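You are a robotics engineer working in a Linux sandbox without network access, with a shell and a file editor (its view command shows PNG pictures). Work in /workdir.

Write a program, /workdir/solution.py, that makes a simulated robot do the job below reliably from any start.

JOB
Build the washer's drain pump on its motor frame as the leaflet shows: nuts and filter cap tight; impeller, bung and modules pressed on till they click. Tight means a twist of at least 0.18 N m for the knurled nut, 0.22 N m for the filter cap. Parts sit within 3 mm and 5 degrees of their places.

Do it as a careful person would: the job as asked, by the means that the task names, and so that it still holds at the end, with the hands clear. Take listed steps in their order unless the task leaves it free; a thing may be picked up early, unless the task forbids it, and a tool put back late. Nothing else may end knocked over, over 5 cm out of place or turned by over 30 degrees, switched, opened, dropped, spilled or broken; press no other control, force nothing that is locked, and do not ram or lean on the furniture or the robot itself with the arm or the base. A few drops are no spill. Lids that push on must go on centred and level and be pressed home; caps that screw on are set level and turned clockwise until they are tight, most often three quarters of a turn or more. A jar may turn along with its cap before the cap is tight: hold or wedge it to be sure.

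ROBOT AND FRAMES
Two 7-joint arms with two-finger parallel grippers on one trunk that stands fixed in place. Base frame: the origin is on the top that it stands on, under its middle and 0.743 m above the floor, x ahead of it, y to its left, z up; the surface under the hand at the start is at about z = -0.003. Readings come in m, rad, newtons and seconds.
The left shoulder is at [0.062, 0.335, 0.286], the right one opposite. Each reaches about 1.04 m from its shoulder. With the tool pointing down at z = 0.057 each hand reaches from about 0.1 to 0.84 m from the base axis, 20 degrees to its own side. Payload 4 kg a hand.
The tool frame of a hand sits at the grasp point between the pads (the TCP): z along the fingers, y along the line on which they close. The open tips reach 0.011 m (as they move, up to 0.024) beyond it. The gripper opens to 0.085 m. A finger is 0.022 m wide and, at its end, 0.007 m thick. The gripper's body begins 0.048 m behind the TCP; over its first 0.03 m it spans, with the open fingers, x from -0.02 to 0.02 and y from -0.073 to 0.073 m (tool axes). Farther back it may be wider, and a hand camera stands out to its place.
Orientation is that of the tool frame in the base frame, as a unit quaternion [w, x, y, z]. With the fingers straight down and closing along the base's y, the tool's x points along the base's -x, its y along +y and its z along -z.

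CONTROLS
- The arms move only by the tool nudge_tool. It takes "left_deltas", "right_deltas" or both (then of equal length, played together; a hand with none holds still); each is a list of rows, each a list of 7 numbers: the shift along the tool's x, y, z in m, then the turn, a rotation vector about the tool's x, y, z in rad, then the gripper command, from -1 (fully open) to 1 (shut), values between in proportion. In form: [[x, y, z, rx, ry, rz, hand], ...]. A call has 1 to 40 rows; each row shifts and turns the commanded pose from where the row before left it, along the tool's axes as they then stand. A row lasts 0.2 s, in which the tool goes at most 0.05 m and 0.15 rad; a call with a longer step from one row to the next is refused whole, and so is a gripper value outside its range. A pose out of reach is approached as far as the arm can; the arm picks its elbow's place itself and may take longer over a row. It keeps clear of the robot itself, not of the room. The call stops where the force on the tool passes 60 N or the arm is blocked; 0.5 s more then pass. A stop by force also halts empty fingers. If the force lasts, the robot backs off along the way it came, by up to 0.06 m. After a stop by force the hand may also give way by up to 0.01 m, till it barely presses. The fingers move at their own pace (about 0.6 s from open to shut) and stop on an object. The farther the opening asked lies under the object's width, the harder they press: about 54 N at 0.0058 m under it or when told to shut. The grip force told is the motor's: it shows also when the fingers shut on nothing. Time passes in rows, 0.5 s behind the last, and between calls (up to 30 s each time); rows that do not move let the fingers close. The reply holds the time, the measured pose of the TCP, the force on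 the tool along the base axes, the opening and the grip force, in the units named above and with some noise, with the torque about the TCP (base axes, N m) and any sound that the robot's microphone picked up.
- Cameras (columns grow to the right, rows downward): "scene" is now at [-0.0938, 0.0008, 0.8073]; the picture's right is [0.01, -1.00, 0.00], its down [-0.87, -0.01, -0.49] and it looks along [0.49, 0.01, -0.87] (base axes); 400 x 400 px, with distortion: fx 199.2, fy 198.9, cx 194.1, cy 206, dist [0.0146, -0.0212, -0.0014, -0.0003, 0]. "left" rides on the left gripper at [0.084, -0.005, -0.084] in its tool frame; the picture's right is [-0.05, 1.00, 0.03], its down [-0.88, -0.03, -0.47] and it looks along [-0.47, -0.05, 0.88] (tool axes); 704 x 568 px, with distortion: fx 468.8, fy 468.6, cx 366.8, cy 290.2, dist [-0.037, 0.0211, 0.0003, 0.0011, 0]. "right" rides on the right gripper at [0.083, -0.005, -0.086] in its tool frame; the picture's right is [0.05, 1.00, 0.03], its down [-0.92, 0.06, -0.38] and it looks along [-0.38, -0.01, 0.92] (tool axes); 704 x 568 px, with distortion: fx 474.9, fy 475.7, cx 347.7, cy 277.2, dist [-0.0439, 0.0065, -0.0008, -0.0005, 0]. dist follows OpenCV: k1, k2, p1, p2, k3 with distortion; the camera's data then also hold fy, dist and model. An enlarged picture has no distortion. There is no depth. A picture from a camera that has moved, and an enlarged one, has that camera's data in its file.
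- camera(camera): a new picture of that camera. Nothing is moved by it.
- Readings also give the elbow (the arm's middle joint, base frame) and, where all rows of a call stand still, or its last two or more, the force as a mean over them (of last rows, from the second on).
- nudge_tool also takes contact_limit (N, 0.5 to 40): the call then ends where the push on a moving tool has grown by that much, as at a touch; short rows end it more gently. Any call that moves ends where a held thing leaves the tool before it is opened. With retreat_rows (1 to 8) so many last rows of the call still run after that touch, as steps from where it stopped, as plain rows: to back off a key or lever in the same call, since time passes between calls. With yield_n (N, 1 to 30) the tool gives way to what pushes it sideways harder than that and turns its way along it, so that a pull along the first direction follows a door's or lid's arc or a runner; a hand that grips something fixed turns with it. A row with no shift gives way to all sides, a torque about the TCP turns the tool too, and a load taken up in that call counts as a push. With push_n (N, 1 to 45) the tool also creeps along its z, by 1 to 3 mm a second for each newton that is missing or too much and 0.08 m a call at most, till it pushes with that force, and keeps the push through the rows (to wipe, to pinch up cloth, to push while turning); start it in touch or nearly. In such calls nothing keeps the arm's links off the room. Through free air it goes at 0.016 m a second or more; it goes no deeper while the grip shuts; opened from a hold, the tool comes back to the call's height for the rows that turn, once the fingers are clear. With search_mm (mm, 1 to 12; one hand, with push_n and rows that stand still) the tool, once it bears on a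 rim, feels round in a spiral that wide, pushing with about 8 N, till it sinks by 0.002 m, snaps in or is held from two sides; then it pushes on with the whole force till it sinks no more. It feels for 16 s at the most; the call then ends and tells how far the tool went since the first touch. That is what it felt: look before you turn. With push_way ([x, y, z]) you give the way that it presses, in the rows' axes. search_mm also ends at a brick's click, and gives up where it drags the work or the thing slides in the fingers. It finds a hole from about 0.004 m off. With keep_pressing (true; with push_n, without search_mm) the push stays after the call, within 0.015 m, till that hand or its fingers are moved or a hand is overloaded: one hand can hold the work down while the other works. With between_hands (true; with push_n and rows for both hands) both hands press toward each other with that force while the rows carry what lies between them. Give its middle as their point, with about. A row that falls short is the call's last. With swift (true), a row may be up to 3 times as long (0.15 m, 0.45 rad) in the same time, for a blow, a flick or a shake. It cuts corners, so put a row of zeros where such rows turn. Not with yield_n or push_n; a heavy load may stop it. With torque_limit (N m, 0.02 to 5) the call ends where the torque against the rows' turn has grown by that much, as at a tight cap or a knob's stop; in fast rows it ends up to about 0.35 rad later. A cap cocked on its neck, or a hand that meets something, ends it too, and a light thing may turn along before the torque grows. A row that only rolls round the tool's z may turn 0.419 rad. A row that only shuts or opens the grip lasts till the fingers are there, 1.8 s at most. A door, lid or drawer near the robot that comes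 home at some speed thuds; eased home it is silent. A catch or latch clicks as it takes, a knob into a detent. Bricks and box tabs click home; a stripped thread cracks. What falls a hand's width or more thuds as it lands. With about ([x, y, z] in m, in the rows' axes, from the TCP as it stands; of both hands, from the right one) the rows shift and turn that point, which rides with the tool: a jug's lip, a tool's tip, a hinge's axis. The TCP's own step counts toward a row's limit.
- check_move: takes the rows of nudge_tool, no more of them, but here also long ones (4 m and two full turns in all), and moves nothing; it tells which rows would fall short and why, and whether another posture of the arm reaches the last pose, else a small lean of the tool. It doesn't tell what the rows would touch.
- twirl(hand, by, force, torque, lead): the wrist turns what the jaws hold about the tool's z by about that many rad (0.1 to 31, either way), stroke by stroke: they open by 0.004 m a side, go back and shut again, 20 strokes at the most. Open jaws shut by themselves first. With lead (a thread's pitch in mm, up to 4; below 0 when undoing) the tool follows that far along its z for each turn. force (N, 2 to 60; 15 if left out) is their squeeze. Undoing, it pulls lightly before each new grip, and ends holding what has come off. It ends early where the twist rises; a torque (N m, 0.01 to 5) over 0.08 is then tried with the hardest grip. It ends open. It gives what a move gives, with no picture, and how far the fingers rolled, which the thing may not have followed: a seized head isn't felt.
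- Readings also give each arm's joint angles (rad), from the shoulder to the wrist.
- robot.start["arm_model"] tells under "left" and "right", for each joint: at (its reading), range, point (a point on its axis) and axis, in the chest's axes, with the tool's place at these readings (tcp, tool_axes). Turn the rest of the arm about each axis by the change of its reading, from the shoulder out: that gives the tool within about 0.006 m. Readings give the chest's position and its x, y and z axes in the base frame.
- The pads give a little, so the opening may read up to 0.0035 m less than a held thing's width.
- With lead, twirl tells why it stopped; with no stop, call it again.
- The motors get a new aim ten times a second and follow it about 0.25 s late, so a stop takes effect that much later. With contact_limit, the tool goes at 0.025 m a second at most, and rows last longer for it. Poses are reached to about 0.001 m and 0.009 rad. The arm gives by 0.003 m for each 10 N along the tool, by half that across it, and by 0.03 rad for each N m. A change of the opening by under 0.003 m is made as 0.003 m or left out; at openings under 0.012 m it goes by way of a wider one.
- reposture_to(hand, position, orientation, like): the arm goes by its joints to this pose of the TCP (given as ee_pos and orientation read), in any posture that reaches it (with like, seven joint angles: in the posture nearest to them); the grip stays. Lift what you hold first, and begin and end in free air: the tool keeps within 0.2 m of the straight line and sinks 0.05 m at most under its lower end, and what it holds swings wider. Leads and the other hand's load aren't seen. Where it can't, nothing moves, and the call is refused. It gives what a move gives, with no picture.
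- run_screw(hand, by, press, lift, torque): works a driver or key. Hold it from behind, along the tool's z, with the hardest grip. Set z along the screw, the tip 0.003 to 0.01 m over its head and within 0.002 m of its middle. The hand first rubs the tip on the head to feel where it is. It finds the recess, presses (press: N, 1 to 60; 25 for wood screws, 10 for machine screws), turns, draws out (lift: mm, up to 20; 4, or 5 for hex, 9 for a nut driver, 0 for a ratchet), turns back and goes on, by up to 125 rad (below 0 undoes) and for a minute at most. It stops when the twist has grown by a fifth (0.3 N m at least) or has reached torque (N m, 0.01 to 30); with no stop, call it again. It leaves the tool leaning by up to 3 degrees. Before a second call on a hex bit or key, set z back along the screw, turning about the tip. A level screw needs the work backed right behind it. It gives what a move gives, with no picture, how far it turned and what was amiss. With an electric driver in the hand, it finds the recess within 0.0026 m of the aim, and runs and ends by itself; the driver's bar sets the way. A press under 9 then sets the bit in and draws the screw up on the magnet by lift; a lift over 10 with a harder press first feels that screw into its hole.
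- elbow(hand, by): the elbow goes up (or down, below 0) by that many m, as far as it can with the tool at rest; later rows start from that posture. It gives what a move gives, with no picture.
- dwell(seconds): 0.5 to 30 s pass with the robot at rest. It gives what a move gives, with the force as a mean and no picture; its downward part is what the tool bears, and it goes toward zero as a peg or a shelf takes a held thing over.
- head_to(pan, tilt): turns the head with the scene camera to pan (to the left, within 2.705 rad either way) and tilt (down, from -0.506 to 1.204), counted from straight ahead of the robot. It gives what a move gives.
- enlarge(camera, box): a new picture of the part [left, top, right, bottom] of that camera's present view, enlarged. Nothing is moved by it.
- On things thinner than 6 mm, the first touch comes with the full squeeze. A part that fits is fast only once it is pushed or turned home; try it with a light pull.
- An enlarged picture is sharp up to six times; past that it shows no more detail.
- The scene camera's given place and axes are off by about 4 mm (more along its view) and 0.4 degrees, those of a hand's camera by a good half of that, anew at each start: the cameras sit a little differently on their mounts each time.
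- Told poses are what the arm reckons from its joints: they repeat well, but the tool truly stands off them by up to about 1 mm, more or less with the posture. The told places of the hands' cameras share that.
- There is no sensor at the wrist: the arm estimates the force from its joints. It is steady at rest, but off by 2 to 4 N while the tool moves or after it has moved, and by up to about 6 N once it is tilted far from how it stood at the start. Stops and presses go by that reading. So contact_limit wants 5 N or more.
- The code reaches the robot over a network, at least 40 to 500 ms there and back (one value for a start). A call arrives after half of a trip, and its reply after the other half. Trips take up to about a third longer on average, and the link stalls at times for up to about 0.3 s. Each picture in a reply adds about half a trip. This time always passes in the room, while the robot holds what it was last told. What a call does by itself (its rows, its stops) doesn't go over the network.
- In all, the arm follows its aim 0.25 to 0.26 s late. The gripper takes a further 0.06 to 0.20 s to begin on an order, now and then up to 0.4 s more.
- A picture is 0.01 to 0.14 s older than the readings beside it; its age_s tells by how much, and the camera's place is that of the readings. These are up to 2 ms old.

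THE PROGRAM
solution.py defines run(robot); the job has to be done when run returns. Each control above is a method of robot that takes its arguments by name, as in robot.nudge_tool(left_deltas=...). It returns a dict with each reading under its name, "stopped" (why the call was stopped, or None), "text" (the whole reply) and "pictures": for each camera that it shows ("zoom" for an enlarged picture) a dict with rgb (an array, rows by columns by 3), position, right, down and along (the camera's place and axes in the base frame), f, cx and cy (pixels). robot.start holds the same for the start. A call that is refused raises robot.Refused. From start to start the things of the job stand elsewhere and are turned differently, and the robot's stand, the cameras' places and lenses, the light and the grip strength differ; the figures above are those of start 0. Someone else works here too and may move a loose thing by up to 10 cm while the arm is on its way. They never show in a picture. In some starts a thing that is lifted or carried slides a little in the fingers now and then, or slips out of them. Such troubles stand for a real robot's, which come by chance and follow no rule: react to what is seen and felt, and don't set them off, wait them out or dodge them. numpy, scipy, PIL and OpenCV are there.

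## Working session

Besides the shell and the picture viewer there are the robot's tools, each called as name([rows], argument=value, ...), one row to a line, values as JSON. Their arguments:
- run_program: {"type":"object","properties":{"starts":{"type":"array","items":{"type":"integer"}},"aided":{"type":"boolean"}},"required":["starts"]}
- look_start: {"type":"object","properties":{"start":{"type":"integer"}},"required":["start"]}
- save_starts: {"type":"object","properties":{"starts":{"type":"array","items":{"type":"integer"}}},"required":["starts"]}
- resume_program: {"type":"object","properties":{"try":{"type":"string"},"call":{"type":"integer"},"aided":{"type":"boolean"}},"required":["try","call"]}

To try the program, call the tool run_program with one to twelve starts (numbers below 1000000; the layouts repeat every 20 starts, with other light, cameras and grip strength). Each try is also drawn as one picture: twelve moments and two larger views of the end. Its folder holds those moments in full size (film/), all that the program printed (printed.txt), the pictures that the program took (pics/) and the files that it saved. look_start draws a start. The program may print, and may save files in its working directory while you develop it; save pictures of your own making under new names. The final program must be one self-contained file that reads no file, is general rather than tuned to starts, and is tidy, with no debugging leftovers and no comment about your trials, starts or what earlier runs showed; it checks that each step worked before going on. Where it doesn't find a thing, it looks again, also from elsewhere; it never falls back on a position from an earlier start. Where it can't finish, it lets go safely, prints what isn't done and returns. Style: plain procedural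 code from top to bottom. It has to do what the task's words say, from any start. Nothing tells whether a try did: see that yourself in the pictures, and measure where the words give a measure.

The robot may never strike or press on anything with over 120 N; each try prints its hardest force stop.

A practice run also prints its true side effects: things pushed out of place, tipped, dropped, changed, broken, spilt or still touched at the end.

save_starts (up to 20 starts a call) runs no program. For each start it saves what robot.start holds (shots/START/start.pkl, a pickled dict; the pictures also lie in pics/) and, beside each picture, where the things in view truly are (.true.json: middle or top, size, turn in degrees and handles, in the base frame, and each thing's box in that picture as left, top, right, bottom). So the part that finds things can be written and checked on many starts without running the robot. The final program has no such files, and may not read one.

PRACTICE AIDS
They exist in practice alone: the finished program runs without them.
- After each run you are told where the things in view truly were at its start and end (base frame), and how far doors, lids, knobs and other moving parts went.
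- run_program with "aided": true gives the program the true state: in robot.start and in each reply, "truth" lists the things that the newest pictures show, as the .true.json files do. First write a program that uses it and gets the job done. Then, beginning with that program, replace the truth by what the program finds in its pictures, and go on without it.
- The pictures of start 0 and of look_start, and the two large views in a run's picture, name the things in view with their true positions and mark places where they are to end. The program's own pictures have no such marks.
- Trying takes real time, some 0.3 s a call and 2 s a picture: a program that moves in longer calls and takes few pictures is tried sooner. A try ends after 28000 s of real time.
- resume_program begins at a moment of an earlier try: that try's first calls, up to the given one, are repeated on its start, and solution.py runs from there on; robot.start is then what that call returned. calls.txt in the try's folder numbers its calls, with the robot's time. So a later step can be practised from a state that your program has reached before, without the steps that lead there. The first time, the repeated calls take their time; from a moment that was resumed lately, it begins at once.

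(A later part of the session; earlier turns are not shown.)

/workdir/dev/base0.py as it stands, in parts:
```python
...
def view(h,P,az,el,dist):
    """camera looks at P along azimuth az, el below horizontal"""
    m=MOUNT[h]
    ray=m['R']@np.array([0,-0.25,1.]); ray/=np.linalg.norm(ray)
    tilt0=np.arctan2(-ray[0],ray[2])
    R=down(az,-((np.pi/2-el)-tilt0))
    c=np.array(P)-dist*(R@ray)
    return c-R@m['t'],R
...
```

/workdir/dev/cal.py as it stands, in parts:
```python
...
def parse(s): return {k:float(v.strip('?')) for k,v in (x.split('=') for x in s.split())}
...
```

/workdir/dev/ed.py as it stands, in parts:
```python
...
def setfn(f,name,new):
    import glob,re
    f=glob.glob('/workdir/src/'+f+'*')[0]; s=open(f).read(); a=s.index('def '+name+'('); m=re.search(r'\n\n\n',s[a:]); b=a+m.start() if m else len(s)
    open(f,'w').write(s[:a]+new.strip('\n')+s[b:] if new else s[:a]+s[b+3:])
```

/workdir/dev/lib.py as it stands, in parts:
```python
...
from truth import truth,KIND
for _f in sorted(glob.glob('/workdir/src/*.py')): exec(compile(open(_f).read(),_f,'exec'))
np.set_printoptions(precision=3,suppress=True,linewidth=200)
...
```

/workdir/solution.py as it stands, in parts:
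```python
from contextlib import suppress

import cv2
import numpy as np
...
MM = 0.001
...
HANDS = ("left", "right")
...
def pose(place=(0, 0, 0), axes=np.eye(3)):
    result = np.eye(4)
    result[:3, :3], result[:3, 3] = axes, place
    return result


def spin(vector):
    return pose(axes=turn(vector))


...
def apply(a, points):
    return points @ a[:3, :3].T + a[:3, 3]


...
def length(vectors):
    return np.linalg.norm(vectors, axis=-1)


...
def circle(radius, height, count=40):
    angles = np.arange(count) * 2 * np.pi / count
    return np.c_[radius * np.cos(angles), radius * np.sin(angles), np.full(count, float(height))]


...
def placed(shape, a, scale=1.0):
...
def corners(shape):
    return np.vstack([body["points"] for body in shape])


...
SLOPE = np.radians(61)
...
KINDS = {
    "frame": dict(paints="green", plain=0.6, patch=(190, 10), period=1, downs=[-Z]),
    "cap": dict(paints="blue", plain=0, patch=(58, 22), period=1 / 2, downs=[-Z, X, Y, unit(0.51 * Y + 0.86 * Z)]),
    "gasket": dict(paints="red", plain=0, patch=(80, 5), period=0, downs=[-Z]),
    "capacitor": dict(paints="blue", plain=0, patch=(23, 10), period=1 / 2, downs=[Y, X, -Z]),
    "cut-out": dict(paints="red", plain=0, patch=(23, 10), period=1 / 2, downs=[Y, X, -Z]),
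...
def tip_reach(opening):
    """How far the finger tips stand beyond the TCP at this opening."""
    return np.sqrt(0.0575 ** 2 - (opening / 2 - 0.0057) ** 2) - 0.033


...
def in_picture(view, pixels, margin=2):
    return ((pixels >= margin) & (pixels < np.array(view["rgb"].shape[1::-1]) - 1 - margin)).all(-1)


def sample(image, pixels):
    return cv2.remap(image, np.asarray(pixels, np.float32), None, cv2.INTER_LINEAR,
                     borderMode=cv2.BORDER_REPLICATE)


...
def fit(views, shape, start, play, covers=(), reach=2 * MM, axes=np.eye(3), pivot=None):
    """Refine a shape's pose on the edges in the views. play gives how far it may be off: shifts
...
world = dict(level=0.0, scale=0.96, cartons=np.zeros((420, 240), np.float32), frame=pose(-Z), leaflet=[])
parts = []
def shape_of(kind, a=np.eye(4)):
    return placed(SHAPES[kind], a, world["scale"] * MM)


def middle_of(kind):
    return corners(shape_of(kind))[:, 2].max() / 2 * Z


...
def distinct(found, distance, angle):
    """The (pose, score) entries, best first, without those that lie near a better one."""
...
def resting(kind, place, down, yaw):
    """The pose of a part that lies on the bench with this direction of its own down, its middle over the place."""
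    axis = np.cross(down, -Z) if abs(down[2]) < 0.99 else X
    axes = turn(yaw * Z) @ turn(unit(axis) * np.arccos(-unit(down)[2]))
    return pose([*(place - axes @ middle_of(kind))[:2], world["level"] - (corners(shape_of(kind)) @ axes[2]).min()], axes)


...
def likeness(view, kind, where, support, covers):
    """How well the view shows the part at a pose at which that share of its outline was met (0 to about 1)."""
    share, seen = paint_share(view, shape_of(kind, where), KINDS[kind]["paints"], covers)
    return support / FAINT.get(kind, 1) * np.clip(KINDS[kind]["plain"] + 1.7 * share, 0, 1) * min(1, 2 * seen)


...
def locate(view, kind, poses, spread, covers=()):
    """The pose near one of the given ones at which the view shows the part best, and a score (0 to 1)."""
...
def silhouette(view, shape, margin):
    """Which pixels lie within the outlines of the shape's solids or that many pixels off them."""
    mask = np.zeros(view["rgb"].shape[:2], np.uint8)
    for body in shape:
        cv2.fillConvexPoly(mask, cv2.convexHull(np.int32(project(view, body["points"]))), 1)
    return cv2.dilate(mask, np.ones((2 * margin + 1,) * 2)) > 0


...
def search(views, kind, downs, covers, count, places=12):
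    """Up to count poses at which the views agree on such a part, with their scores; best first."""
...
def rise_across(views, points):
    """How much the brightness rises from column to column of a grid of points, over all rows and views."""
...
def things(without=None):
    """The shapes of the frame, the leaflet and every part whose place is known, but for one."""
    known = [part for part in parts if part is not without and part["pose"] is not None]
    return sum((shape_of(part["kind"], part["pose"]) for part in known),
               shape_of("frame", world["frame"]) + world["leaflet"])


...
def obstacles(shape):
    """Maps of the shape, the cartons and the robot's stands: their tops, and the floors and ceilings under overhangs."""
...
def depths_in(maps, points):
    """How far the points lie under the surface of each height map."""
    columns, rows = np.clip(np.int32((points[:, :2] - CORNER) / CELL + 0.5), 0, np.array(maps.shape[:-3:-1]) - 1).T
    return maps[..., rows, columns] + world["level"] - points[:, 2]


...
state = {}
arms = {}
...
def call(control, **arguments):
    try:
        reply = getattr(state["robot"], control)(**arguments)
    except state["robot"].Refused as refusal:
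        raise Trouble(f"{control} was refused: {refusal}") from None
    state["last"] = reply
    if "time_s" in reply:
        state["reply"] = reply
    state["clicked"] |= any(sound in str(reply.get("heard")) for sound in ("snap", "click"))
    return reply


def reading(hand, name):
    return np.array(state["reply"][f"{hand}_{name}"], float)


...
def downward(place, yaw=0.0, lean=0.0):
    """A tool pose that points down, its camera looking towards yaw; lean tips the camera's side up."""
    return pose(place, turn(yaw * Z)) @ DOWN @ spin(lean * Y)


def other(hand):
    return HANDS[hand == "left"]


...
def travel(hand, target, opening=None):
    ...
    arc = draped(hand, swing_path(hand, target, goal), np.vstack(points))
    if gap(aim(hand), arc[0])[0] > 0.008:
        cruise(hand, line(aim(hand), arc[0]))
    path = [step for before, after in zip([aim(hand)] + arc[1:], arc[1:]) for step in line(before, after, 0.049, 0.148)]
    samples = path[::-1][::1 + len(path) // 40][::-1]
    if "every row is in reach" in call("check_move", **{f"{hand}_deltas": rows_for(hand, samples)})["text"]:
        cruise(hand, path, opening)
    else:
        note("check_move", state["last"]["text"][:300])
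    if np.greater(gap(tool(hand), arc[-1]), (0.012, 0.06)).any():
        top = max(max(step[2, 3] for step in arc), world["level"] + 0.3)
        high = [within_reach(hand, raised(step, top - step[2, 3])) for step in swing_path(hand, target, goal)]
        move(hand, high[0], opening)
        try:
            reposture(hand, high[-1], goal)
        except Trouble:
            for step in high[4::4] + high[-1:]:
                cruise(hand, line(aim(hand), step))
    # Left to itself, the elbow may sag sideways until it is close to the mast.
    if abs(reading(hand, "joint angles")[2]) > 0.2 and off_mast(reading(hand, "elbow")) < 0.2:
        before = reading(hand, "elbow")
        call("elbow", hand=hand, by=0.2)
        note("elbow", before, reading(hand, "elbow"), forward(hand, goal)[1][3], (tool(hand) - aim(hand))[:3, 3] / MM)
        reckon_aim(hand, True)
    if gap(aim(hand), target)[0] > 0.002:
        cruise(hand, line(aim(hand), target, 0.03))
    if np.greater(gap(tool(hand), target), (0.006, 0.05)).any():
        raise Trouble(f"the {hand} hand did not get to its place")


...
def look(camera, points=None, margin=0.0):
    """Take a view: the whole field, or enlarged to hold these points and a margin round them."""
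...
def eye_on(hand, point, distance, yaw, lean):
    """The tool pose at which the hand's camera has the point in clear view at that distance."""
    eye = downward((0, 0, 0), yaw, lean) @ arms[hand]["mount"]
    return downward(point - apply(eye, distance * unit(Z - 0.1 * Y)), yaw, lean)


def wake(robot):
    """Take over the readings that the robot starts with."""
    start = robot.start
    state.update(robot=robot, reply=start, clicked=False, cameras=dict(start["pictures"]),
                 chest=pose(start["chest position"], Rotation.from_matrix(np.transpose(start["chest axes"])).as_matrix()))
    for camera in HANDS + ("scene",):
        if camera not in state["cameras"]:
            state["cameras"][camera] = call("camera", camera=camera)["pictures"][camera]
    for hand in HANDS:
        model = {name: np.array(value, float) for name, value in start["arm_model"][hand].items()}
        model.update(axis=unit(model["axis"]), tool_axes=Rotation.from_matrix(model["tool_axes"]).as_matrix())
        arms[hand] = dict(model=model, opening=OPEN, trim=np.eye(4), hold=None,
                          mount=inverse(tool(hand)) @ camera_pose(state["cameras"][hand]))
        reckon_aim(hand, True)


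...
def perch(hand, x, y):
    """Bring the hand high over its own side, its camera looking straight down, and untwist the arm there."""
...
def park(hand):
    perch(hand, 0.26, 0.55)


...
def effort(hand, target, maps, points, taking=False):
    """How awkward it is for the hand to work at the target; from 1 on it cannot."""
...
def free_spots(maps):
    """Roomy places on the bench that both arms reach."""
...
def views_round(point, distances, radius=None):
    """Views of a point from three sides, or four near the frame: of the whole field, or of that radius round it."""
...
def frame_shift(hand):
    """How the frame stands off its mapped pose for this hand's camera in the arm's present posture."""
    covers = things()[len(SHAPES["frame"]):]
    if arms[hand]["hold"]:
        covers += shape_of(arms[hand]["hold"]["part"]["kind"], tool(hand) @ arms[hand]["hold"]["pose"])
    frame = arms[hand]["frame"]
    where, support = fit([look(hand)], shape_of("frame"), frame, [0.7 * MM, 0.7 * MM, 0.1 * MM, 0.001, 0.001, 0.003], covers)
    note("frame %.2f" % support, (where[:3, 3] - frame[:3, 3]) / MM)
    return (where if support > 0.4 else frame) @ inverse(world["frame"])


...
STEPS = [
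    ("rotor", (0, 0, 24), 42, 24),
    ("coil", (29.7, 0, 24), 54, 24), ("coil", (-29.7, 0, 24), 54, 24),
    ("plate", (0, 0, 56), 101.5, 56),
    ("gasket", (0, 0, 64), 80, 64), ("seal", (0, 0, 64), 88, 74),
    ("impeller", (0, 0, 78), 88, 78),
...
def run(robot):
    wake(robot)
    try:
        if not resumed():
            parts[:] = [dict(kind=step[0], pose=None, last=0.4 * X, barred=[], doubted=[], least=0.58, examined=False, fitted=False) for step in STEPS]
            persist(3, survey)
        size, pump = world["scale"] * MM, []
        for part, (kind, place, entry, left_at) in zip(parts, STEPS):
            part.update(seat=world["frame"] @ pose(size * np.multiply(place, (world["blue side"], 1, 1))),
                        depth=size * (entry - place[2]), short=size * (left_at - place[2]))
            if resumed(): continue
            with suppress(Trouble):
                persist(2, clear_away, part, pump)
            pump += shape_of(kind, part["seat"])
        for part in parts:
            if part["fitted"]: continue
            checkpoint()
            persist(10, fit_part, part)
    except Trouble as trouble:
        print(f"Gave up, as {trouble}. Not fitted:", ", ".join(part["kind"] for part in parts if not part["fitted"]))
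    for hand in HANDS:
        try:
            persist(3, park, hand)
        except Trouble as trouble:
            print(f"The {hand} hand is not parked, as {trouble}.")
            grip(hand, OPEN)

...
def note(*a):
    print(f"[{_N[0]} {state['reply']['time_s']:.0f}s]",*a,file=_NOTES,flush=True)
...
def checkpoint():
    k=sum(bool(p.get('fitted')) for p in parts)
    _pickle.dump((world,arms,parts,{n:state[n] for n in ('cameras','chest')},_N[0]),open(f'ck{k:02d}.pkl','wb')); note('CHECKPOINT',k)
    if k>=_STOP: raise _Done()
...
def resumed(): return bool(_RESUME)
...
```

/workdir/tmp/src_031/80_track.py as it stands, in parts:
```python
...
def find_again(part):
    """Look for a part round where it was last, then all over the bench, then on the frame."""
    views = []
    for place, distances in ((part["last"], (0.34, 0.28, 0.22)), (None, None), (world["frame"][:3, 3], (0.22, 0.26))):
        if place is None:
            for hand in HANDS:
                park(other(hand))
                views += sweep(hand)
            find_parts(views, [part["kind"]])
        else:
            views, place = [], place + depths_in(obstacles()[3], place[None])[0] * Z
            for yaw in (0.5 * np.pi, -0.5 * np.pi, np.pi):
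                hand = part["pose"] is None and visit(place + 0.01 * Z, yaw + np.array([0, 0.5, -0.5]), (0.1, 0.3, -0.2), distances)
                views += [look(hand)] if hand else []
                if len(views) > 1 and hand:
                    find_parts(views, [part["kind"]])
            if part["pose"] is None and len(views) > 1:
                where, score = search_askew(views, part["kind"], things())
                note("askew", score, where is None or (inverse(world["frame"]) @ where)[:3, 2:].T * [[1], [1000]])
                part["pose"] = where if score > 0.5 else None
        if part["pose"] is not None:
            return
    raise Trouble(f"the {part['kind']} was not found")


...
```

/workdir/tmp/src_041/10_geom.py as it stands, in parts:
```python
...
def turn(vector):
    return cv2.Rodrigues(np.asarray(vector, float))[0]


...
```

```bash
cd /workdir && cat src/60_survey.py src/80_track.py
```

```text
# ---------------------------------------------------------------- getting to know the bench

def outward(hand):
    return 1 if hand == "left" else -1


def perch(hand, x, y):
    """Bring the hand high over its own side, its camera looking straight down, and untwist the arm there."""
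    target = downward((x, outward(hand) * (y + 0.04), 0.35), outward(hand) * np.pi / 2, 0.4)
    if gap(tool(hand), target)[0] > 0.03:
        travel(hand, target, OPEN)
        if np.abs(reading(hand, "joint angles")[[2, 4]]).max() > 1.0:
            note("untwist", hand, reading(hand, "joint angles"))
            with suppress(Trouble):
                reposture(hand, target, posture(hand, target, 0))
            note("now", reading(hand, "joint angles"))


def park(hand):
    perch(hand, 0.26, 0.55)


def frame_views(hand):
    """Views of the frame from far and near and from several sides."""
    frame, views = world["frame"], []
    for distance, aside in ((0.42, 2.9), (0.42, 0.4), (0.24, 0.4), (0.24, 2.3), (0.24, 1.2)):
        yaw = heading_of(hand, frame[:3, 3]) + outward(hand) * aside
        options = [eye_on(hand, apply(frame, 0.03 * Z), nearer * distance, yaw - outward(hand) * back * aside, lean)
                   for lean in (0, -0.25, 0.25) for nearer in (1, 0.9) for back in (0, 0.2, 0.4)]
        options = [option for option in options if option[2, 3] > 0.14 and posture(hand, option) is not None]
        if options:
            travel(hand, options[0], OPEN)
            call("dwell", seconds=0.5)
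            views.append(look(hand, corners(shape_of("frame", frame)), 0.025))
    return views


def measure_frame(hand):
    """Per clear view of the frame: the camera's told pose, and the frame's pose from there if its scale were 1."""
    seen = []
    for view in frame_views(hand):
        where, _ = locate(view, "frame", [world["frame"] @ spin(a * Z) for a in (-0.06, -0.03, 0, 0.03, 0.06)], 0.03)
        for reach in (6 * MM, 3 * MM):
            where, support = fit([view], shape_of("frame"), where, [0.02] * 6, reach=reach)
        if support > 0.55:
            where = inverse(view["eye"]) @ where
            seen.append((view["tool"] @ arms[hand]["mount"], pose(where[:3, 3] / world["scale"], where[:3, :3])))
    if len(seen) < 3:
        raise Trouble(f"the {hand} camera does not make out the frame")
    return seen


def calibrate(seen, felt):
    """Find how the cameras truly sit, the frame's pose and the kit's scale from what each hand has seen and felt."""
    def unpack(x):
        return [(hand, pose(shift, turn(twist)), pose(place) @ world["frame"] @ spin(tilt))
                for hand, (shift, twist, place, tilt) in zip(seen, x[1:].reshape(-1, 4, 3))]

    def misfit(x):
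        rows = []
        for hand, trim, frame in unpack(x):
            for eye, where in seen[hand]:
                error = inverse(frame) @ eye @ trim @ pose(x[0] * where[:3, 3], where[:3, :3])
                rows += [error[:3, 3] / (0.25 * MM), turn_vector(error) / 0.002]
            rows += [trim[:3, 3] / (3 * MM), turn_vector(trim) / 0.005, frame[2, :2] / 0.002,
                     (frame[2, 3] + 24 * MM * x[0] - np.array(felt[hand] or sum(felt.values(), []))) / (0.1 * MM)]
        return np.concatenate(rows)

    x = least_squares(misfit, np.r_[world["scale"], np.zeros(12 * len(seen))], x_scale=MM, loss="soft_l1", f_scale=2).x
    for hand, trim, frame in unpack(x):
        arms[hand].update(trim=trim, frame=pose(frame[:3, 3], turn(yaw_of(frame) * Z)))
    frames = [arms[hand]["frame"] for hand in seen]
    frame = between(frames[0], frames[-1], 0.5)
    world.update(frame=frame, level=frame[2, 3], scale=x[0])


def touch_core(hand):
    """The height of the frame's core as felt by a light touch, in a list that is empty if none was felt."""
    frame = world["frame"]
    spot = apply(frame, world["scale"] * MM * np.array([0, -20, 24]))
    for side in (1, -1):
        touching = downward(spot + tip_reach(0) * Z, yaw_of(frame) + side * np.pi / 2)
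        if posture(hand, raised(touching, 0.1)) is not None:
            travel(hand, raised(touching, 0.1), 0)
            move(hand, raised(touching, 0.02), stride=0.03)
            touched = move(hand, raised(touching, -0.014), stride=3 * MM, contact_limit=6)["stopped"]
            height = tool(hand)[2, 3] - tip_reach(0)
            move(hand, raised(touching, 0.1))
            if touched and abs(height - spot[2]) < 0.012:
                return [height]
    return []


def sweep(hand):
    """Views that cover the hand's side of the bench."""
    views = []
    for x, y in ((0.56, 0.06), (0.24, 0.06), (0.26, 0.3), (0.56, 0.3), (0.54, 0.5), (0.26, 0.55)):
        perch(hand, x, y)
        views.append(look(hand))
    return views


def find_parts(views):
    """Give a place to each part that the views show. In doubt, a part lies the way that its kind mostly does."""
    for kind in list(KINDS)[1:]:
        wanted, (usual, *others) = [part for part in parts if part["kind"] == kind], KINDS[kind]["downs"]
        found = search(views, kind, [usual], things(), len(wanted))
        if others and sum(score > 0.75 for _, score in found) < len(wanted):
            found += [(where, score - 0.1) for where, score in search(views, kind, others, things(), len(wanted))]
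        for part, (where, score) in zip(wanted, distinct(found, 0.012, 9)):
            note("found", kind, where[:3, 3], "%.2f" % score, "up %.1f" % where[2, 2])
            if score > 0.4:
                part.update(pose=where, examined=where[2, 2] > 0.9 and kind not in MODULES)


def blue_side(views):
    """On which side of the frame, 1 or -1, the blue module's socket is."""
    sockets = apply(world["frame"], world["scale"] * MM * np.array([[[40, -61, 20], [-40, -61, 20]]]))
    right, left = sum(sample(painted(view, "blue"), project(view, sockets)) * in_picture(view, project(view, sockets))
                      for view in views)[0]
    note("blue", right, left)
    return 1 if right >= left else -1


def find_frame(views):
    """Find roughly where the frame stands and how large the kit is."""
    found = []
    for scale in (0.92, 0.95, 0.98, 1.01):
        world["scale"] = scale
        found += [(score, scale, where) for where, score in search(views, "frame", [-Z], [], 1, 4)]
    note("frames", [("%.2f" % score, scale, "%.0f" % np.degrees(yaw_of(where))) for score, scale, where in found])
    if not found:
        raise Trouble("the motor frame was not found")
    _, world["scale"], world["frame"] = max(found, key=lambda entry: entry[0])


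def survey():
    """Find the frame, calibrate both hands on it, and map the bench with the parts on it."""
    world["cartons"][:] = 0.26
    park("right")
    views = sweep("left") + sweep("right")
    world["cartons"][:] = 0
    find_frame(views)
    seen, felt = {}, {}
    for hand in HANDS[::-1]:
        world["leaflet"] = find_leaflet(views)
        world["cartons"] = carton_heights(views, "card", things())
        park(other(hand))
        seen[hand], felt[hand] = measure_frame(hand), []
        calibrate(seen, felt)
        felt[hand] = touch_core(hand)
        calibrate(seen, felt)
        note(hand, arms[hand]["frame"][:3, 3] / MM, world["scale"], felt[hand])
        for view in views:
            view["eye"] = view["tool"] @ arms[view["hand"]]["mount"] @ arms[view["hand"]]["trim"]
    world["leaflet"], world["blue side"] = find_leaflet(views), blue_side(views)
    find_parts(views)
    # The plate hides most of its wooden rest.
    plates = [body for part in parts if part["kind"] == "plate" and part["pose"] is not None for body in shape_of("plate", part["pose"])]
    wood = np.maximum(wood_heights(views, things()), np.minimum(height_map(plates), 0.01)[::2, ::2])
    world["cartons"] = np.maximum(carton_heights(views, "card white", things()), wood)


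# ---------------------------------------------------------------- keeping track of a part

def lose(part, place, what):
    part.update(pose=None, last=place, examined=False)
    raise Trouble(f"the {part['kind']} {what}")


def sight(hand, part):
    """Look at a part from where the hand is and refine its pose. Returns the view."""
    kind, expected = part["kind"], part["pose"]
    view = look(hand, corners(shape_of(kind, expected)), 0.014)
    part["pose"], score = locate(view, kind, [expected], 0.008, things(part))
    note("sight", kind, hand, "%.2f" % score, (part["pose"][:3, 3] - expected[:3, 3]) / MM, np.degrees(turn_vector(part["pose"] @ inverse(expected))))
    if score < 0.42:
        lose(part, expected[:3, 3], "is not where it was")
    if gap(part["pose"], expected)[1] > 2:
        raise Trouble(f"the {kind} faces the other way")
    return view


def visit(point, yaws, leans, distances):
    """Bring a camera to where it has the point in clear view. Returns its hand, or None if neither gets there."""
    maps = obstacles(things())
    for hand in sorted(HANDS, key=lambda hand: length(point - shoulder(hand))):
        points = hand_points(hand, OPEN)
        for option in [eye_on(hand, point, distance, yaw, lean) for yaw in yaws for distance in distances for lean in leans]:
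            if (in_sight(hand, option, point, maps) and crowding(maps, option, points) < 0.05
                    and posture(hand, option) is not None):
                park(other(hand))
                travel(hand, option, OPEN)
                return hand
    return None


def views_round(point, distances, radius=None):
    """Views of a point from three sides, or four near the frame: of the whole field, or of that radius round it."""
    views, count = [], 3 + (length(point - world["frame"][:3, 3]) < 0.17)
    for yaw in (0.5 * np.pi, np.pi, -0.5 * np.pi, 0):
        hand = len(views) < count and visit(point, yaw + np.array([0, 0.5, -0.5]), (-0.05, 0.2, -0.3, 0.4), distances)
        if hand:
            views.append(look(hand, point[None] if radius else None, radius))
    return views


def check_others(views, found):
    """Follow up the loose parts that have been knocked aside, as far as the views show them."""
    for part in parts:
        if part is not found and part["pose"] is not None and not part["fitted"]:
            kind, covers = part["kind"], things(part)
            clear = [view for view in views if clarity(view, apply(part["pose"], 2 * middle_of(kind)), covers) > 800]
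            if clear and all(locate(view, kind, [part["pose"]], 2 * MM, covers)[1] < 0.6 for view in clear):
                for where, score in search(clear, kind, KINDS[kind]["downs"], covers, 1)[:1]:
                    note("other", kind, (where - part["pose"])[:3, 3] / MM, "%.2f" % score)
                    if score > 0.7:
                        part.update(pose=where, examined=False)


def find_again(part):
    """Look for a part round where it was last, then on the frame, then all over the bench.
    Places that have led nowhere are passed over, until it turns out that there is no other;
    from then on fainter sightings count too."""
    kind, tried = part["kind"], []
    for place, distances in ((part["last"], (0.34, 0.28, 0.22)), (world["frame"][:3, 3], (0.24, 0.28)), (None, None)):
        views = []
        for hand in HANDS if place is None else ():
            park(other(hand))
            views += sweep(hand)
        views = views or views_round(place + (depths_in(obstacles(things())["tops"][4], place[None])[0] + 0.01) * Z, distances)
        for where, score in sightings(views, kind)[:3] if views else ():
            middle = apply(where, middle_of(kind))
            note("seems", kind, middle * 1000, "%.2f" % score, "up %.1f" % where[2, 2])
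            if (score > part["least"] - 0.3 and all(length(middle - point) > 0.015 for point in tried)
                    and all(length(middle - point) > size_of(kind) / 2 for point in part["doubted"])):
                tried.append(middle)
                if examine(part, middle):
                    return check_others(views, part)
    part.update(doubted=[], least=0.45)
    raise Trouble(f"the {kind} was not found")


def foot_mark(part, way):
    """How clearly an end of a part shows a dark socket, or a coil's copper; None if no camera gets to see that end."""
    kind, end = part["kind"], part["pose"] @ way
    if end[2, 2] > 0.4:
        return None
    yaws = np.arctan2(end[1, 2], end[0, 2]) + np.array([0, 0.4, -0.4, 0.7, -0.7]) * (1 if end[2, 2] > -0.9 else 4)
    hand = visit(end[:3, 3], yaws, np.array([-0.3, 0]) - 0.4 * end[2, 2], (0.2, 0.3))
    if hand is None:
        return None
    view = sight(hand, part)
    spots = np.arange(-8, 9)[:, None] * X + np.arange(-1, 2)[:, None, None] * Y
    size = world["scale"] * MM * {"coil": 1.5, "impeller": 0.75, "bung": 0.8}.get(kind, 1)
    pixels = project(view, apply(part["pose"] @ way, size * spots))
    if kind == "coil":
        return 0.3 * sample(painted(view, "copper"), pixels)[:, [0, 1, -2, -1]].mean()
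    light = sample(view["tones"][..., 0], pixels).mean(0)
    note("pic foot", kind, "%.2f" % (min(light[:2].mean(), light[-2:].mean()) - light[5:-5].mean()))
    return min(light[:2].mean(), light[-2:].mean()) - light[5:-5].mean()


def examine(part, middle):
    """See from near by how a part lies and which of its ends is its foot. Returns whether it is there."""
    kind = part["kind"]
    part.update(pose=None, last=middle)
    views = views_round(middle, size_of(kind) / 2 + np.array([0.18, 0.25]), 0.04 + size_of(kind) / 2)
    found = sightings(views, kind) if views else []
    note("pic examined", kind, len(views), [("%.2f" % score, "up %.2f" % where[2, 2], "%.0f" % ((bottom_of(kind, where) - world["level"]) / MM)) for where, score in found[:2]])
    if not found or found[0][1] < part["least"]:
        return False
    part.update(pose=found[0][0], examined=True)
    if kind == "plate":
        # The plate's outline is the same either way up, but for the collar.
        where, _ = fit(views, shape_of(kind), part["pose"], [8 * MM] * 3 + [0.2] * 3, things(part), 6 * MM)
        down, up = sorted([where, where @ pose(8 * MM * world["scale"] * Z, turn(np.pi * Y))], key=lambda way: way[2, 2])
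        _, collar = fit(views, shape_of(kind)[1:2], up, [0.2 * MM] * 3 + [0.002] * 3, things(part), 0.6 * MM)
        note("collar %.2f" % collar)
        part["pose"] = up if collar > 0.2 else down
    if kind in CLICKS + ("coil",):
        flip = pose(2 * middle_of(kind), turn(np.pi * Y))
        marks = [foot_mark(part, way) for way in (np.eye(4), flip)]
        part["examined"] = marks != [None, None]
        here, there = (0.15 if mark is None else mark for mark in marks)
        if there > here:
            part["pose"] = part["pose"] @ flip
    return True
```

```bash
cd /workdir && cat > dev/audit.py <<'E'
import sys,pickle,glob,re
for d in sorted(glob.glob(f'/workdir/runs/{sys.argv[1]}_*')):
    f=open(d+'/log.pkl','rb'); i=-1; heard=[]; tw=[]
    while True:
        try: n,k,r=pickle.load(f)
        except Exception: break
        i+=1
        if not isinstance(r,dict): continue
        if r.get('heard'): heard.append(f"{i}:{r['heard']}")
        if n=='twirl' and r['stopped']: tw.append(f"{k['torque']}:{'ok' if 'rose to the torque' in r['stopped'] else r['stopped'][:60]}")
    print(d.split('/')[-1],' '.join(heard)[:260],'|',tw)
E
python dev/audit.py 045; cat src/*.py | grep -v "note(" | awk '{ if (length($0)>120) n++; if (length($0)>130) m++ } END {print n, m, NR}'
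```

```text
045_start100 301:thud 381:snap 519:thud 681:snap 766:snap 796:snap | ['0.33:ok', '0.33:ok', '0.38:ok']
045_start101 344:snap 655:snap 740:snap 774:snap | ['0.33:ok', '0.33:ok', '0.38:ok']
045_start102 325:snap 627:snap 676:snap 709:snap | ['0.33:ok', '0.33:ok', '0.38:ok']
045_start104 327:snap 641:snap 717:snap 751:snap | ['0.33:ok', '0.33:ok', '0.38:ok']
045_start106 332:snap 650:snap 697:snap 729:snap | ['0.33:ok', '0.33:ok', '0.38:ok']
045_start107 347:snap 668:snap 758:snap 796:snap | ['0.33:ok', '0.33:ok', '0.38:ok']
045_start108 324:snap 622:snap 711:snap 744:snap | ['0.33:ok', '0.33:ok', '0.38:ok']
045_start109 345:snap 655:snap 685:snap 727:snap | ['0.33:ok', '0.33:ok', '0.38:ok']
045_start110 324:snap 721:snap 811:snap 842:snap | ['0.33:ok', '0.33:ok', '0.38:ok']
045_start93 431:snap 714:snap 801:snap 841:snap | ['0.33:ok', '0.33:ok', '0.38:ok']
045_start95 358:snap 629:snap 723:snap 753:snap | ['0.33:ok', '0.33:ok', '0.38:ok']
045_start99 330:snap 647:snap 692:snap 723:snap | ['0.33:ok', '0.33:ok', '0.38:ok']
26 2 2038
```

```bash
cd /workdir && cp -r src tmp/src_045 && grep -n '.\{121,\}' src/*.py | grep -v "note(" | sed 's/^src\///'; cat dev/ed.py mk dev/drop.py
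```

```text
35_find.py:124:    return pose([*(place - axes @ middle_of(kind))[:2], world["level"] - (corners(shape_of(kind)) @ axes[2]).min()], axes)
35_find.py:154:    return ways[np.argmax(shares)], likeness(view, "rotor", where, support, covers) * np.clip(0.4 + 2 * max(shares), 0, 1)
35_find.py:218:    found = sorted(((*locate(view, kind, [where], spread, covers), view) for view in views), key=lambda entry: entry[1])[-2:]
35_find.py:245:        narrow, wide = (ndimage.gaussian_filter(np.nan_to_num(layers), (0, blur, blur)) for blur in (width / 12, width / 4))
35_find.py:258:            for axis in circle(1, 0, 1 + int(14 * np.sin(tilt))) for yaw in np.arange(0, 6 * KINDS[kind]["period"] + 0.1, 0.39)]
35_find.py:276:    found = distinct([entry for down in KINDS[kind]["downs"] for entry in search(views, kind, [down], covers, 1)], 0.012, 0.5)
37_map.py:15:        light = sample(np.where(silhouette(view, view["fingers"], 10), np.float32(np.nan), view["tones"][..., 0]), pixels)
37_map.py:28:    rises = rise_across(views, apply(foot @ spin(SLOPE * X), sides[:, None] * X + np.linspace(0.01, 0.2, 30)[:, None, None] * Y))
37_map.py:90:    """Maps of the shape, the cartons and the robot's stands: their tops, and the floors and ceilings under overhangs."""
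50_look.py:47:                 chest=pose(start["chest position"], Rotation.from_matrix(np.transpose(start["chest axes"])).as_matrix()))
60_survey.py:159:    plates = [body for part in parts if part["kind"] == "plate" and part["pose"] is not None for body in shape_of("plate", part["pose"])]
70_plan.py:111:                    best = dict(cost=cost, hand=hand, grasp=grasps[take], goal=goal @ spin((side - take) * np.pi / 12 * Z))
70_plan.py:120:    merit = np.minimum(room, 0.1) - 0.2 * np.maximum(length(spots - [0.3, 0]), 0.06) - 9 * (np.abs(spots[..., 0] - 0.35) > 0.2)
70_plan.py:134:    targets = [downward(point, yaw + side * np.pi / 6, lean) @ pose((aside * MM, 0, -tip_reach(0))) for side in range(12)
70_plan.py:135:               for lean, aside in ((0, 0), (0, 5), (0, -5), (0.25, 11), (-0.25, -11), (0.5, 11), (-0.5, -11), (0.8, 11))]
70_plan.py:139:        options += [(effort(hand, target, maps, points) + 10 * length((target[:3, 3] - point)[:2]), hand, target, points)
70_plan.py:154:            costs = [toll + max(cost, effort(hand, pose(way) @ target, maps, points)) for cost, hand, target, points in options]
80_track.py:26:        for option in [eye_on(hand, point, distance, yaw, lean) for yaw in yaws for distance in distances for lean in leans]:
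80_track.py:68:        views = views or views_round(place + (depths_in(obstacles(things())["tops"][4], place[None])[0] + 0.01) * Z, distances)
80_track.py:114:        down, up = sorted([where, where @ pose(8 * MM * world["scale"] * Z, turn(np.pi * Y))], key=lambda way: way[2, 2])
85_hold.py:11:    return placed(shape_of(kind), pose(axes=np.eye(3) + strain * (0.4 * np.outer(along, along) - np.outer(across, across))))
85_hold.py:154:    rests = [resting(kind, spot, down, yaw) for spot in free_spots(maps) for down in downs for yaw in np.arange(12) * np.pi / 6]
90_fit.py:9:    where, support = fit([look(hand)], shape_of("frame"), frame, [0.7 * MM, 0.7 * MM, 0.1 * MM, 0.001, 0.001, 0.003], covers)
90_fit.py:105:    targets = [downward(apply(part["seat"], (height + tip_reach(opening)) * Z), side * np.pi / 12) for side in range(24)]
90_fit.py:208:    """Make a planned move, and bar it from being planned again in case it fails. Returns whether it ends on the pins."""
90_fit.py:304:            parts[:] = [dict(kind=step[0], pose=None, last=0.4 * X, barred=[], doubted=[], least=0.58, examined=False, fitted=False) for step in STEPS]
def sub(f,a,b):
    import glob
    f=glob.glob('/workdir/src/'+f+'*')[0]; s=open(f).read(); assert s.count(a)>=1,(f,a); open(f,'w').write(s.replace(a,b))
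def setfn(f,name,new):
    import glob,re
    f=glob.glob('/workdir/src/'+f+'*')[0]; s=open(f).read(); a=s.index('def '+name+'('); m=re.search(r'\n\n\n',s[a:]); b=a+m.start() if m else len(s)
    open(f,'w').write(s[:a]+new.strip('\n')+s[b:] if new else s[:a]+s[b+3:])
#!/bin/bash
# mk [stop] [resume checkpoint]
cd /workdir; cat src/*.py dev/wrap.py > solution.py
[ -n "$1" ] && echo "_STOP=$1" >> solution.py
[ -n "$2" ] && echo "_RESUME='/workdir/runs/$2'" >> solution.py
python -m py_compile solution.py

# ---- dev: drop each listed part once while it is carried
_rng=np.random.default_rng()
_dropped=set(); _cruise=cruise; _fit_part=fit_part
def cruise(hand,poses,opening=None):
    hold=arms[hand]['hold']
    k=hold and [i for i,p in enumerate(parts) if p is hold['part']][0]
    if not hold or k in _dropped or k not in _DROP or length((poses[-1]-aim(hand))[:2,3])<0.05: return _cruise(hand,poses,opening)
    _dropped.add(k); r=int(_rng.integers(0,max(1,int(0.7*len(poses))))); closed=arms[hand]['opening']
    poses=poses[:r+3]; rows=rows_for(hand,poses)
    for row in rows[r:]: row[6]=1-2*min(hold['width']+0.016,OPEN)/OPEN
    call('nudge_tool',**{f'{hand}_deltas':rows[:40]}); reckon_aim(hand,True)
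    note('@@@@ DROP',hold['part']['kind'],tool(hand)[:3,3],state['reply'].get('heard')); grip(hand,closed); hold['gone']=True
    raise Trouble('dropped on purpose')
```

```bash
cd /workdir && cat > tmp/e60.py <<'E'
exec(open('dev/ed.py').read())
sub('35','''    return pose([*(place - axes @ middle_of(kind))[:2], world["level"] - (corners(shape_of(kind)) @ axes[2]).min()], axes)''',
'''    height = world["level"] - (corners(shape_of(kind)) @ axes[2]).min()
    return pose([*(place - axes @ middle_of(kind))[:2], height], axes)''')
sub('35','''    return ways[np.argmax(shares)], likeness(view, "rotor", where, support, covers) * np.clip(0.4 + 2 * max(shares), 0, 1)''',
'''    score = likeness(view, "rotor", where, support, covers) * np.clip(0.4 + 2 * max(shares), 0, 1)
    return ways[np.argmax(shares)], score''')
sub('35','''    found = sorted(((*locate(view, kind, [where], spread, covers), view) for view in views), key=lambda entry: entry[1])[-2:]''',
'''    found = sorted(((*locate(view, kind, [where], spread, covers), view) for view in views),
                   key=lambda entry: entry[1])[-2:]''')
sub('35','''        narrow, wide = (ndimage.gaussian_filter(np.nan_to_num(layers), (0, blur, blur)) for blur in (width / 12, width / 4))''',
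'''        narrow, wide = (ndimage.gaussian_filter(np.nan_to_num(layers), (0, blur, blur))
                        for blur in (width / 12, width / 4))''')
sub('35','''            for axis in circle(1, 0, 1 + int(14 * np.sin(tilt))) for yaw in np.arange(0, 6 * KINDS[kind]["period"] + 0.1, 0.39)]''',
'''            for axis in circle(1, 0, 1 + int(14 * np.sin(tilt)))
            for yaw in np.arange(0, 6 * KINDS[kind]["period"] + 0.1, 0.39)]''')
sub('35','''    found = distinct([entry for down in KINDS[kind]["downs"] for entry in search(views, kind, [down], covers, 1)], 0.012, 0.5)''',
'''    found = [entry for down in KINDS[kind]["downs"] for entry in search(views, kind, [down], covers, 1)]
    found = distinct(found, 0.012, 0.5)''')
sub('37','''        light = sample(np.where(silhouette(view, view["fingers"], 10), np.float32(np.nan), view["tones"][..., 0]), pixels)
        light = np.where(in_picture(view, pixels), light, np.nan)''',
'''        light = np.where(silhouette(view, view["fingers"], 10), np.float32(np.nan), view["tones"][..., 0])
        light = np.where(in_picture(view, pixels), sample(light, pixels), np.nan)''')
sub('37','''    rises = rise_across(views, apply(foot @ spin(SLOPE * X), sides[:, None] * X + np.linspace(0.01, 0.2, 30)[:, None, None] * Y))''',
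'''    board = sides[:, None] * X + np.linspace(0.01, 0.2, 30)[:, None, None] * Y
    rises = rise_across(views, apply(foot @ spin(SLOPE * X), board))''')
sub('37','''"""Maps of the shape, the cartons and the robot's stands: their tops, and the floors and ceilings under overhangs."""''',
'''"""Maps of the shape, the cartons and the robot's stands: their tops, and floors and ceilings under overhangs."""''')
sub('50','''    state.update(robot=robot, reply=start, clicked=False, cameras=dict(start["pictures"]),
                 chest=pose(start["chest position"], Rotation.from_matrix(np.transpose(start["chest axes"])).as_matrix()))''',
'''    chest = pose(start["chest position"], Rotation.from_matrix(np.transpose(start["chest axes"])).as_matrix())
    state.update(robot=robot, reply=start, clicked=False, cameras=dict(start["pictures"]), chest=chest)''')
sub('60','''    plates = [body for part in parts if part["kind"] == "plate" and part["pose"] is not None for body in shape_of("plate", part["pose"])]''',
'''    plates = [body for part in parts if part["kind"] == "plate" and part["pose"] is not None
              for body in shape_of("plate", part["pose"])]''')
sub('70','''                    best = dict(cost=cost, hand=hand, grasp=grasps[take], goal=goal @ spin((side - take) * np.pi / 12 * Z))
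                    limit = cost''',
'''                    turned = goal @ spin((side - take) * np.pi / 12 * Z)
                    best, limit = dict(cost=cost, hand=hand, grasp=grasps[take], goal=turned), cost''')
sub('70','''    merit = np.minimum(room, 0.1) - 0.2 * np.maximum(length(spots - [0.3, 0]), 0.06) - 9 * (np.abs(spots[..., 0] - 0.35) > 0.2)''',
'''    merit = np.minimum(room, 0.1) - 0.2 * np.maximum(length(spots - [0.3, 0]), 0.06)
    merit -= 9 * (np.abs(spots[..., 0] - 0.35) > 0.2)''')
sub('70','''    targets = [downward(point, yaw + side * np.pi / 6, lean) @ pose((aside * MM, 0, -tip_reach(0))) for side in range(12)
               for lean, aside in ((0, 0), (0, 5), (0, -5), (0.25, 11), (-0.25, -11), (0.5, 11), (-0.5, -11), (0.8, 11))]''',
'''    leans = ((0, 0), (0, 5), (0, -5), (0.25, 11), (-0.25, -11), (0.5, 11), (-0.5, -11), (0.8, 11))
    targets = [downward(point, yaw + side * np.pi / 6, lean) @ pose((aside * MM, 0, -tip_reach(0)))
               for side in range(12) for lean, aside in leans]''')
sub('70','''        options += [(effort(hand, target, maps, points) + 10 * length((target[:3, 3] - point)[:2]), hand, target, points)
                    for target in targets]''',
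'''        options += [(effort(hand, target, maps, points) + 10 * length((target[:3, 3] - point)[:2]),
                     hand, target, points) for target in targets]''')
sub('70','''            costs = [toll + max(cost, effort(hand, pose(way) @ target, maps, points)) for cost, hand, target, points in options]''',
'''            costs = [toll + max(cost, effort(hand, pose(way) @ target, maps, points))
                     for cost, hand, target, points in options]''')
sub('80','''        for option in [eye_on(hand, point, distance, yaw, lean) for yaw in yaws for distance in distances for lean in leans]:
''','''        for yaw, distance, lean in product(yaws, distances, leans):
            option = eye_on(hand, point, distance, yaw, lean)
''')
sub('10','from contextlib import suppress\n','from contextlib import suppress\nfrom itertools import product\n')
sub('80','''        views = []
        for hand in HANDS if place is None else ():
            park(other(hand))
            views += sweep(hand)
        views = views or views_round(place + (depths_in(obstacles(things())["tops"][4], place[None])[0] + 0.01) * Z, distances)
''','''        if place is None:
            views = sweep()
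        else:
            sunk = depths_in(obstacles(things())["tops"][4], place[None])[0]
            views = views_round(place + (sunk + 0.01) * Z, distances)
''')
setfn('60','sweep','''
def sweep():
    """Views that cover the bench, each hand taking its own side."""
    views = []
    for hand in HANDS:
        park(other(hand))
        for x, y in ((0.56, 0.06), (0.24, 0.06), (0.26, 0.3), (0.56, 0.3), (0.54, 0.5), (0.26, 0.55)):
            perch(hand, x, y)
            views.append(look(hand))
    return views
''')
sub('60','''    park("right")
    views = sweep("left") + sweep("right")
''','''    views = sweep()
''')
sub('85','''    return placed(shape_of(kind), pose(axes=np.eye(3) + strain * (0.4 * np.outer(along, along) - np.outer(across, across))))''',
'''    oval = np.eye(3) + strain * (0.4 * np.outer(along, along) - np.outer(across, across))
    return placed(shape_of(kind), pose(axes=oval))''')
sub('85','''    rests = [resting(kind, spot, down, yaw) for spot in free_spots(maps) for down in downs for yaw in np.arange(12) * np.pi / 6]''',
'''    rests = [resting(kind, *way) for way in product(free_spots(maps), downs, np.arange(12) * np.pi / 6)]''')
sub('90','''    frame = arms[hand]["frame"]
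    where, support = fit([look(hand)], shape_of("frame"), frame, [0.7 * MM, 0.7 * MM, 0.1 * MM, 0.001, 0.001, 0.003], covers)''',
'''    frame, play = arms[hand]["frame"], [0.7 * MM, 0.7 * MM, 0.1 * MM, 0.001, 0.001, 0.003]
    where, support = fit([look(hand)], shape_of("frame"), frame, play, covers)''')
sub('90','''    targets = [downward(apply(part["seat"], (height + tip_reach(opening)) * Z), side * np.pi / 12) for side in range(24)]''',
'''    place = apply(part["seat"], (height + tip_reach(opening)) * Z)
    targets = [downward(place, side * np.pi / 12) for side in range(24)]''')
sub('90','''"""Make a planned move, and bar it from being planned again in case it fails. Returns whether it ends on the pins."""''',
'''"""Make a planned move, barring it from later plans in case it fails. Returns whether it ends on the pins."""''')
sub('90','''            parts[:] = [dict(kind=step[0], pose=None, last=0.4 * X, barred=[], doubted=[], least=0.58, examined=False, fitted=False) for step in STEPS]''',
'''            parts[:] = [new_part(step[0]) for step in STEPS]''')
sub('80','''def lose(part, place, what):''','''def new_part(kind):
    """What is kept of a part: its pose if known, else where it was last; the moves and the places that have led nowhere;
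    the least score that counts as a sighting; whether it is known which way up it lies; and whether it is fitted."""
    return dict(kind=kind, pose=None, last=0.4 * X, barred=[], doubted=[], least=0.58, examined=False, fitted=False)


def lose(part, place, what):''')
sub('80','''"""What is kept of a part: its pose if known, else where it was last; the moves and the places that have led nowhere;
    the least score that counts as a sighting; whether it is known which way up it lies; and whether it is fitted."""''',
'''"""What is kept of a part: its pose if known, else where to look first; moves and places that have led nowhere;
    the least score that counts as a sighting; whether it is known which way up it lies; and whether it is fitted."""''')
E
python tmp/e60.py && grep -n '.\{121,\}' src/*.py | grep -v "note("
cat > final <<'E'
#!/usr/bin/env python
import glob,re,sys
s=''.join(open(f).read() for f in sorted(glob.glob('/workdir/src/*.py')))
def sub(a,b=''):
    global s
    assert s.count(a)==1,a; s=s.replace(a,b)
sub('    else:\n        note("check_move"','        note("check_move"')
s=re.sub(r'^ *note\(.*\n','',s,flags=re.M)
sub('    state["last"] = reply\n'); sub('        before = reading(hand, "elbow")\n')
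sub('            if resumed(): continue\n'); sub('            if part["fitted"]: continue\n            checkpoint()\n')
s,n=re.subn(r'        if not resumed\(\):\n    (.*\n)    (.*\n)',r'\1\2',s); assert n==1
assert not re.search(r'\bnote\(|extra\(|resumed|checkpoint',s)
out=sys.argv[1] if len(sys.argv)>1 else '/workdir/solution.py'
compile(s,out,'exec'); open(out,'w').write(s.rstrip()+'\n')
E
chmod +x final; ./final tmp/final.py; wc tmp/final.py; tail -32 tmp/final.py; grep -n "^ *#" tmp/final.py | grep -v -- "-----" | wc -l
```

```text
src/80_track.py:121:        down, up = sorted([where, where @ pose(8 * MM * world["scale"] * Z, turn(np.pi * Y))], key=lambda way: way[2, 2])
  2053  13572 104250 tmp/final.py
    ("impeller", (0, 0, 78), 88, 78),
    ("housing", (0, 0, 72), 101.5, 72),
    ("buffer", (66, 0, 78), 101.5, 78), ("buffer", (-66, 0, 78), 101.5, 78),
    ("nut", (66, 0, 87), 101.5, 92), ("nut", (-66, 0, 87), 101.5, 92),
    ("filter", (0, 0, 100.3), 134, 100.3),
    ("cap", (0, 0, 121), 146, 128),
    ("capacitor", (40, -55, 20), 30, 20), ("cut-out", (-40, -55, 20), 30, 20), ("bung", (0, -45, 92.5), 101.5, 92.5),
]


def run(robot):
    wake(robot)
    try:
        parts[:] = [new_part(step[0]) for step in STEPS]
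        persist(3, survey)
        size, pump = world["scale"] * MM, []
        for part, (kind, place, entry, left_at) in zip(parts, STEPS):
            part.update(seat=world["frame"] @ pose(size * np.multiply(place, (world["blue side"], 1, 1))),
                        depth=size * (entry - place[2]), short=size * (left_at - place[2]))
            with suppress(Trouble):
                persist(2, clear_away, part, pump)
            pump += shape_of(kind, part["seat"])
        for part in parts:
            persist(10, fit_part, part)
    except Trouble as trouble:
        print(f"Gave up, as {trouble}. Not fitted:", ", ".join(part["kind"] for part in parts if not part["fitted"]))
    for hand in HANDS:
        try:
            persist(3, park, hand)
        except Trouble as trouble:
            print(f"The {hand} hand is not parked, as {trouble}.")
            grip(hand, OPEN)
31
```

```bash
cd /workdir && cat > tmp/e61.py <<'E'
exec(open('dev/ed.py').read())
sub('80','''        down, up = sorted([where, where @ pose(8 * MM * world["scale"] * Z, turn(np.pi * Y))], key=lambda way: way[2, 2])''',
'''        flipped = where @ pose(8 * MM * world["scale"] * Z, turn(np.pi * Y))
        down, up = sorted([where, flipped], key=lambda way: way[2, 2])''')
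sub('10','from contextlib import suppress\n','''"""Builds the washer's drain pump on its motor frame.

The hand cameras map the bench, and are calibrated on the frame by sight and touch. Then each part, in the
leaflet's order, is located by fitting its shape to a picture, turned upright by way of the bench if need be,
lowered onto its pins, pressed till it clicks or screwed tight, and checked in its seat. A part that slips
or has been moved is looked for again.
"""

from contextlib import suppress
''')
E
python tmp/e61.py; ./final tmp/final.py; grep -n "^ *#" tmp/final.py | grep -v -- "-----"; python - <<'E'
import ast,re
s=open('/workdir/tmp/final.py').read(); t=ast.parse(s)
names=[n.name for n in t.body if isinstance(n,(ast.FunctionDef,ast.ClassDef))]+[x.id for n in t.body if isinstance(n,ast.Assign) for x in ast.walk(n.targets[0]) if isinstance(x,ast.Name)]
loads=[x.id for x in ast.walk(t) if isinstance(x,ast.Name) and isinstance(x.ctx,ast.Load)]
print('unused globals',[n for n in names if n not in loads])
import builtins
for f in t.body:
    if isinstance(f,ast.FunctionDef):
        st={x.id for x in ast.walk(f) if isinstance(x,ast.Name) and isinstance(x.ctx,ast.Store)}|{a.arg for x in ast.walk(f) if isinstance(x,ast.arguments) for a in x.args+([x.vararg] if x.vararg else [])+([x.kwarg] if x.kwarg else [])}|{x.name for x in ast.walk(f) if isinstance(x,(ast.FunctionDef,ast.ExceptHandler)) and x is not f and x.name}
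        ld={x.id for x in ast.walk(f) if isinstance(x,ast.Name) and isinstance(x.ctx,ast.Load)}
        u=st-ld-{'_'}; sh=st&set(names); un=ld-st-set(names)-set(dir(builtins))-{'np','cv2','ndimage','Rotation','least_squares','suppress','product'}
        if u or sh or un: print(f.name,'unused',u,'shadows',sh,'undefined',un)
E
```

```text
77:# A shape is a list of convex solids. Each has corner points, bounding planes, the planes of
78:# its bore (if any) and rims: closed runs of points that show as edges from one side.
172:# Sizes are in mm at scale 1. Each part stands on z = 0 the way up that it is fitted. The
173:# frame's x runs to the right along its length, its y to the back, away from the sockets.
206:# Ranges of hue (degrees), colour strength and brightness, all taken against the bench top.
224:# Per kind: its paints, how far its edges count without them, the width and height of the patch
225:# that it makes from above, the share of a turn after which it looks the same (0 if it is round),
226:# and which of its own directions may point down when it lies on the bench.
245:# The share of the outline that usually shows, for the kinds whose edges are faint.
278:# A view holds an undistorted picture, its lens (f, centre) and the camera's pose (eye).
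678:# The bench is mapped as heights over its top, on a grid of 2 mm.
1046:    # Left to itself, the elbow may sag sideways until it is close to the mast.
1266:    # The plate hides most of its wooden rest.
1274:# A grasp is the tool's pose in the part's frame. The jaws always close across the part's axis.
1276:# Per kind, in mm: the width between the jaws, the height of the grip's middle, how far the tips
1277:# pass it, and the height under which they must not go.
1312:        # A leaning hand takes the overturned plate by its near end, so that it can tip away from the hand.
1443:    # A part that lies at one of the free spots can be turned up from there as well as from any other.
1588:        # The plate's outline is the same either way up, but for the collar.
1605:# An arm's hold has the part, its pose in the tool's frame, and how it looked when it was gripped.
1623:    # The spout of a housing on its side is in the way from above, so there the hand comes along its fingers.
1635:        # This soft ring holds only if the tips reach right down, so they feel for what it lies on.
1641:    # The flatter the view, the less the bench's height tells about the part's distance.
1699:    # Light and shade shift the edges a little, which must not pass for a swing.
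1723:    # The gasket clings to the pads; stretched round the collar, it stays behind as they rise.
1777:        # A late click would go unheard while a picture is taken.
1798:        # On the collar's rim the grip eases, so that the ring gets round.
1807:    # The seal grips the shaft by now and would take the rotor along if it were drawn back.
1824:        # Feeling round leaves the tool leaning, so it is set straight about the part's foot.
2024:# The leaflet's steps. Per part, in mm on the frame: its seat, the height at which it meets its
2025:# pins, and the height at which the fingers leave it.
unused globals ['run']
nearest_edges unused set() shadows {'line', 'shift'} undefined set()
reckon_aim unused set() shadows {'push'} undefined set()
swing_path unused set() shadows {'between', 'sweep'} undefined set()
calibrate unused set() shadows {'shift'} undefined set()
best_move unused set() shadows {'take'} undefined set()
slip_seen unused set() shadows {'shift'} undefined set()
persist unused {'trouble'} shadows set() undefined set()
```

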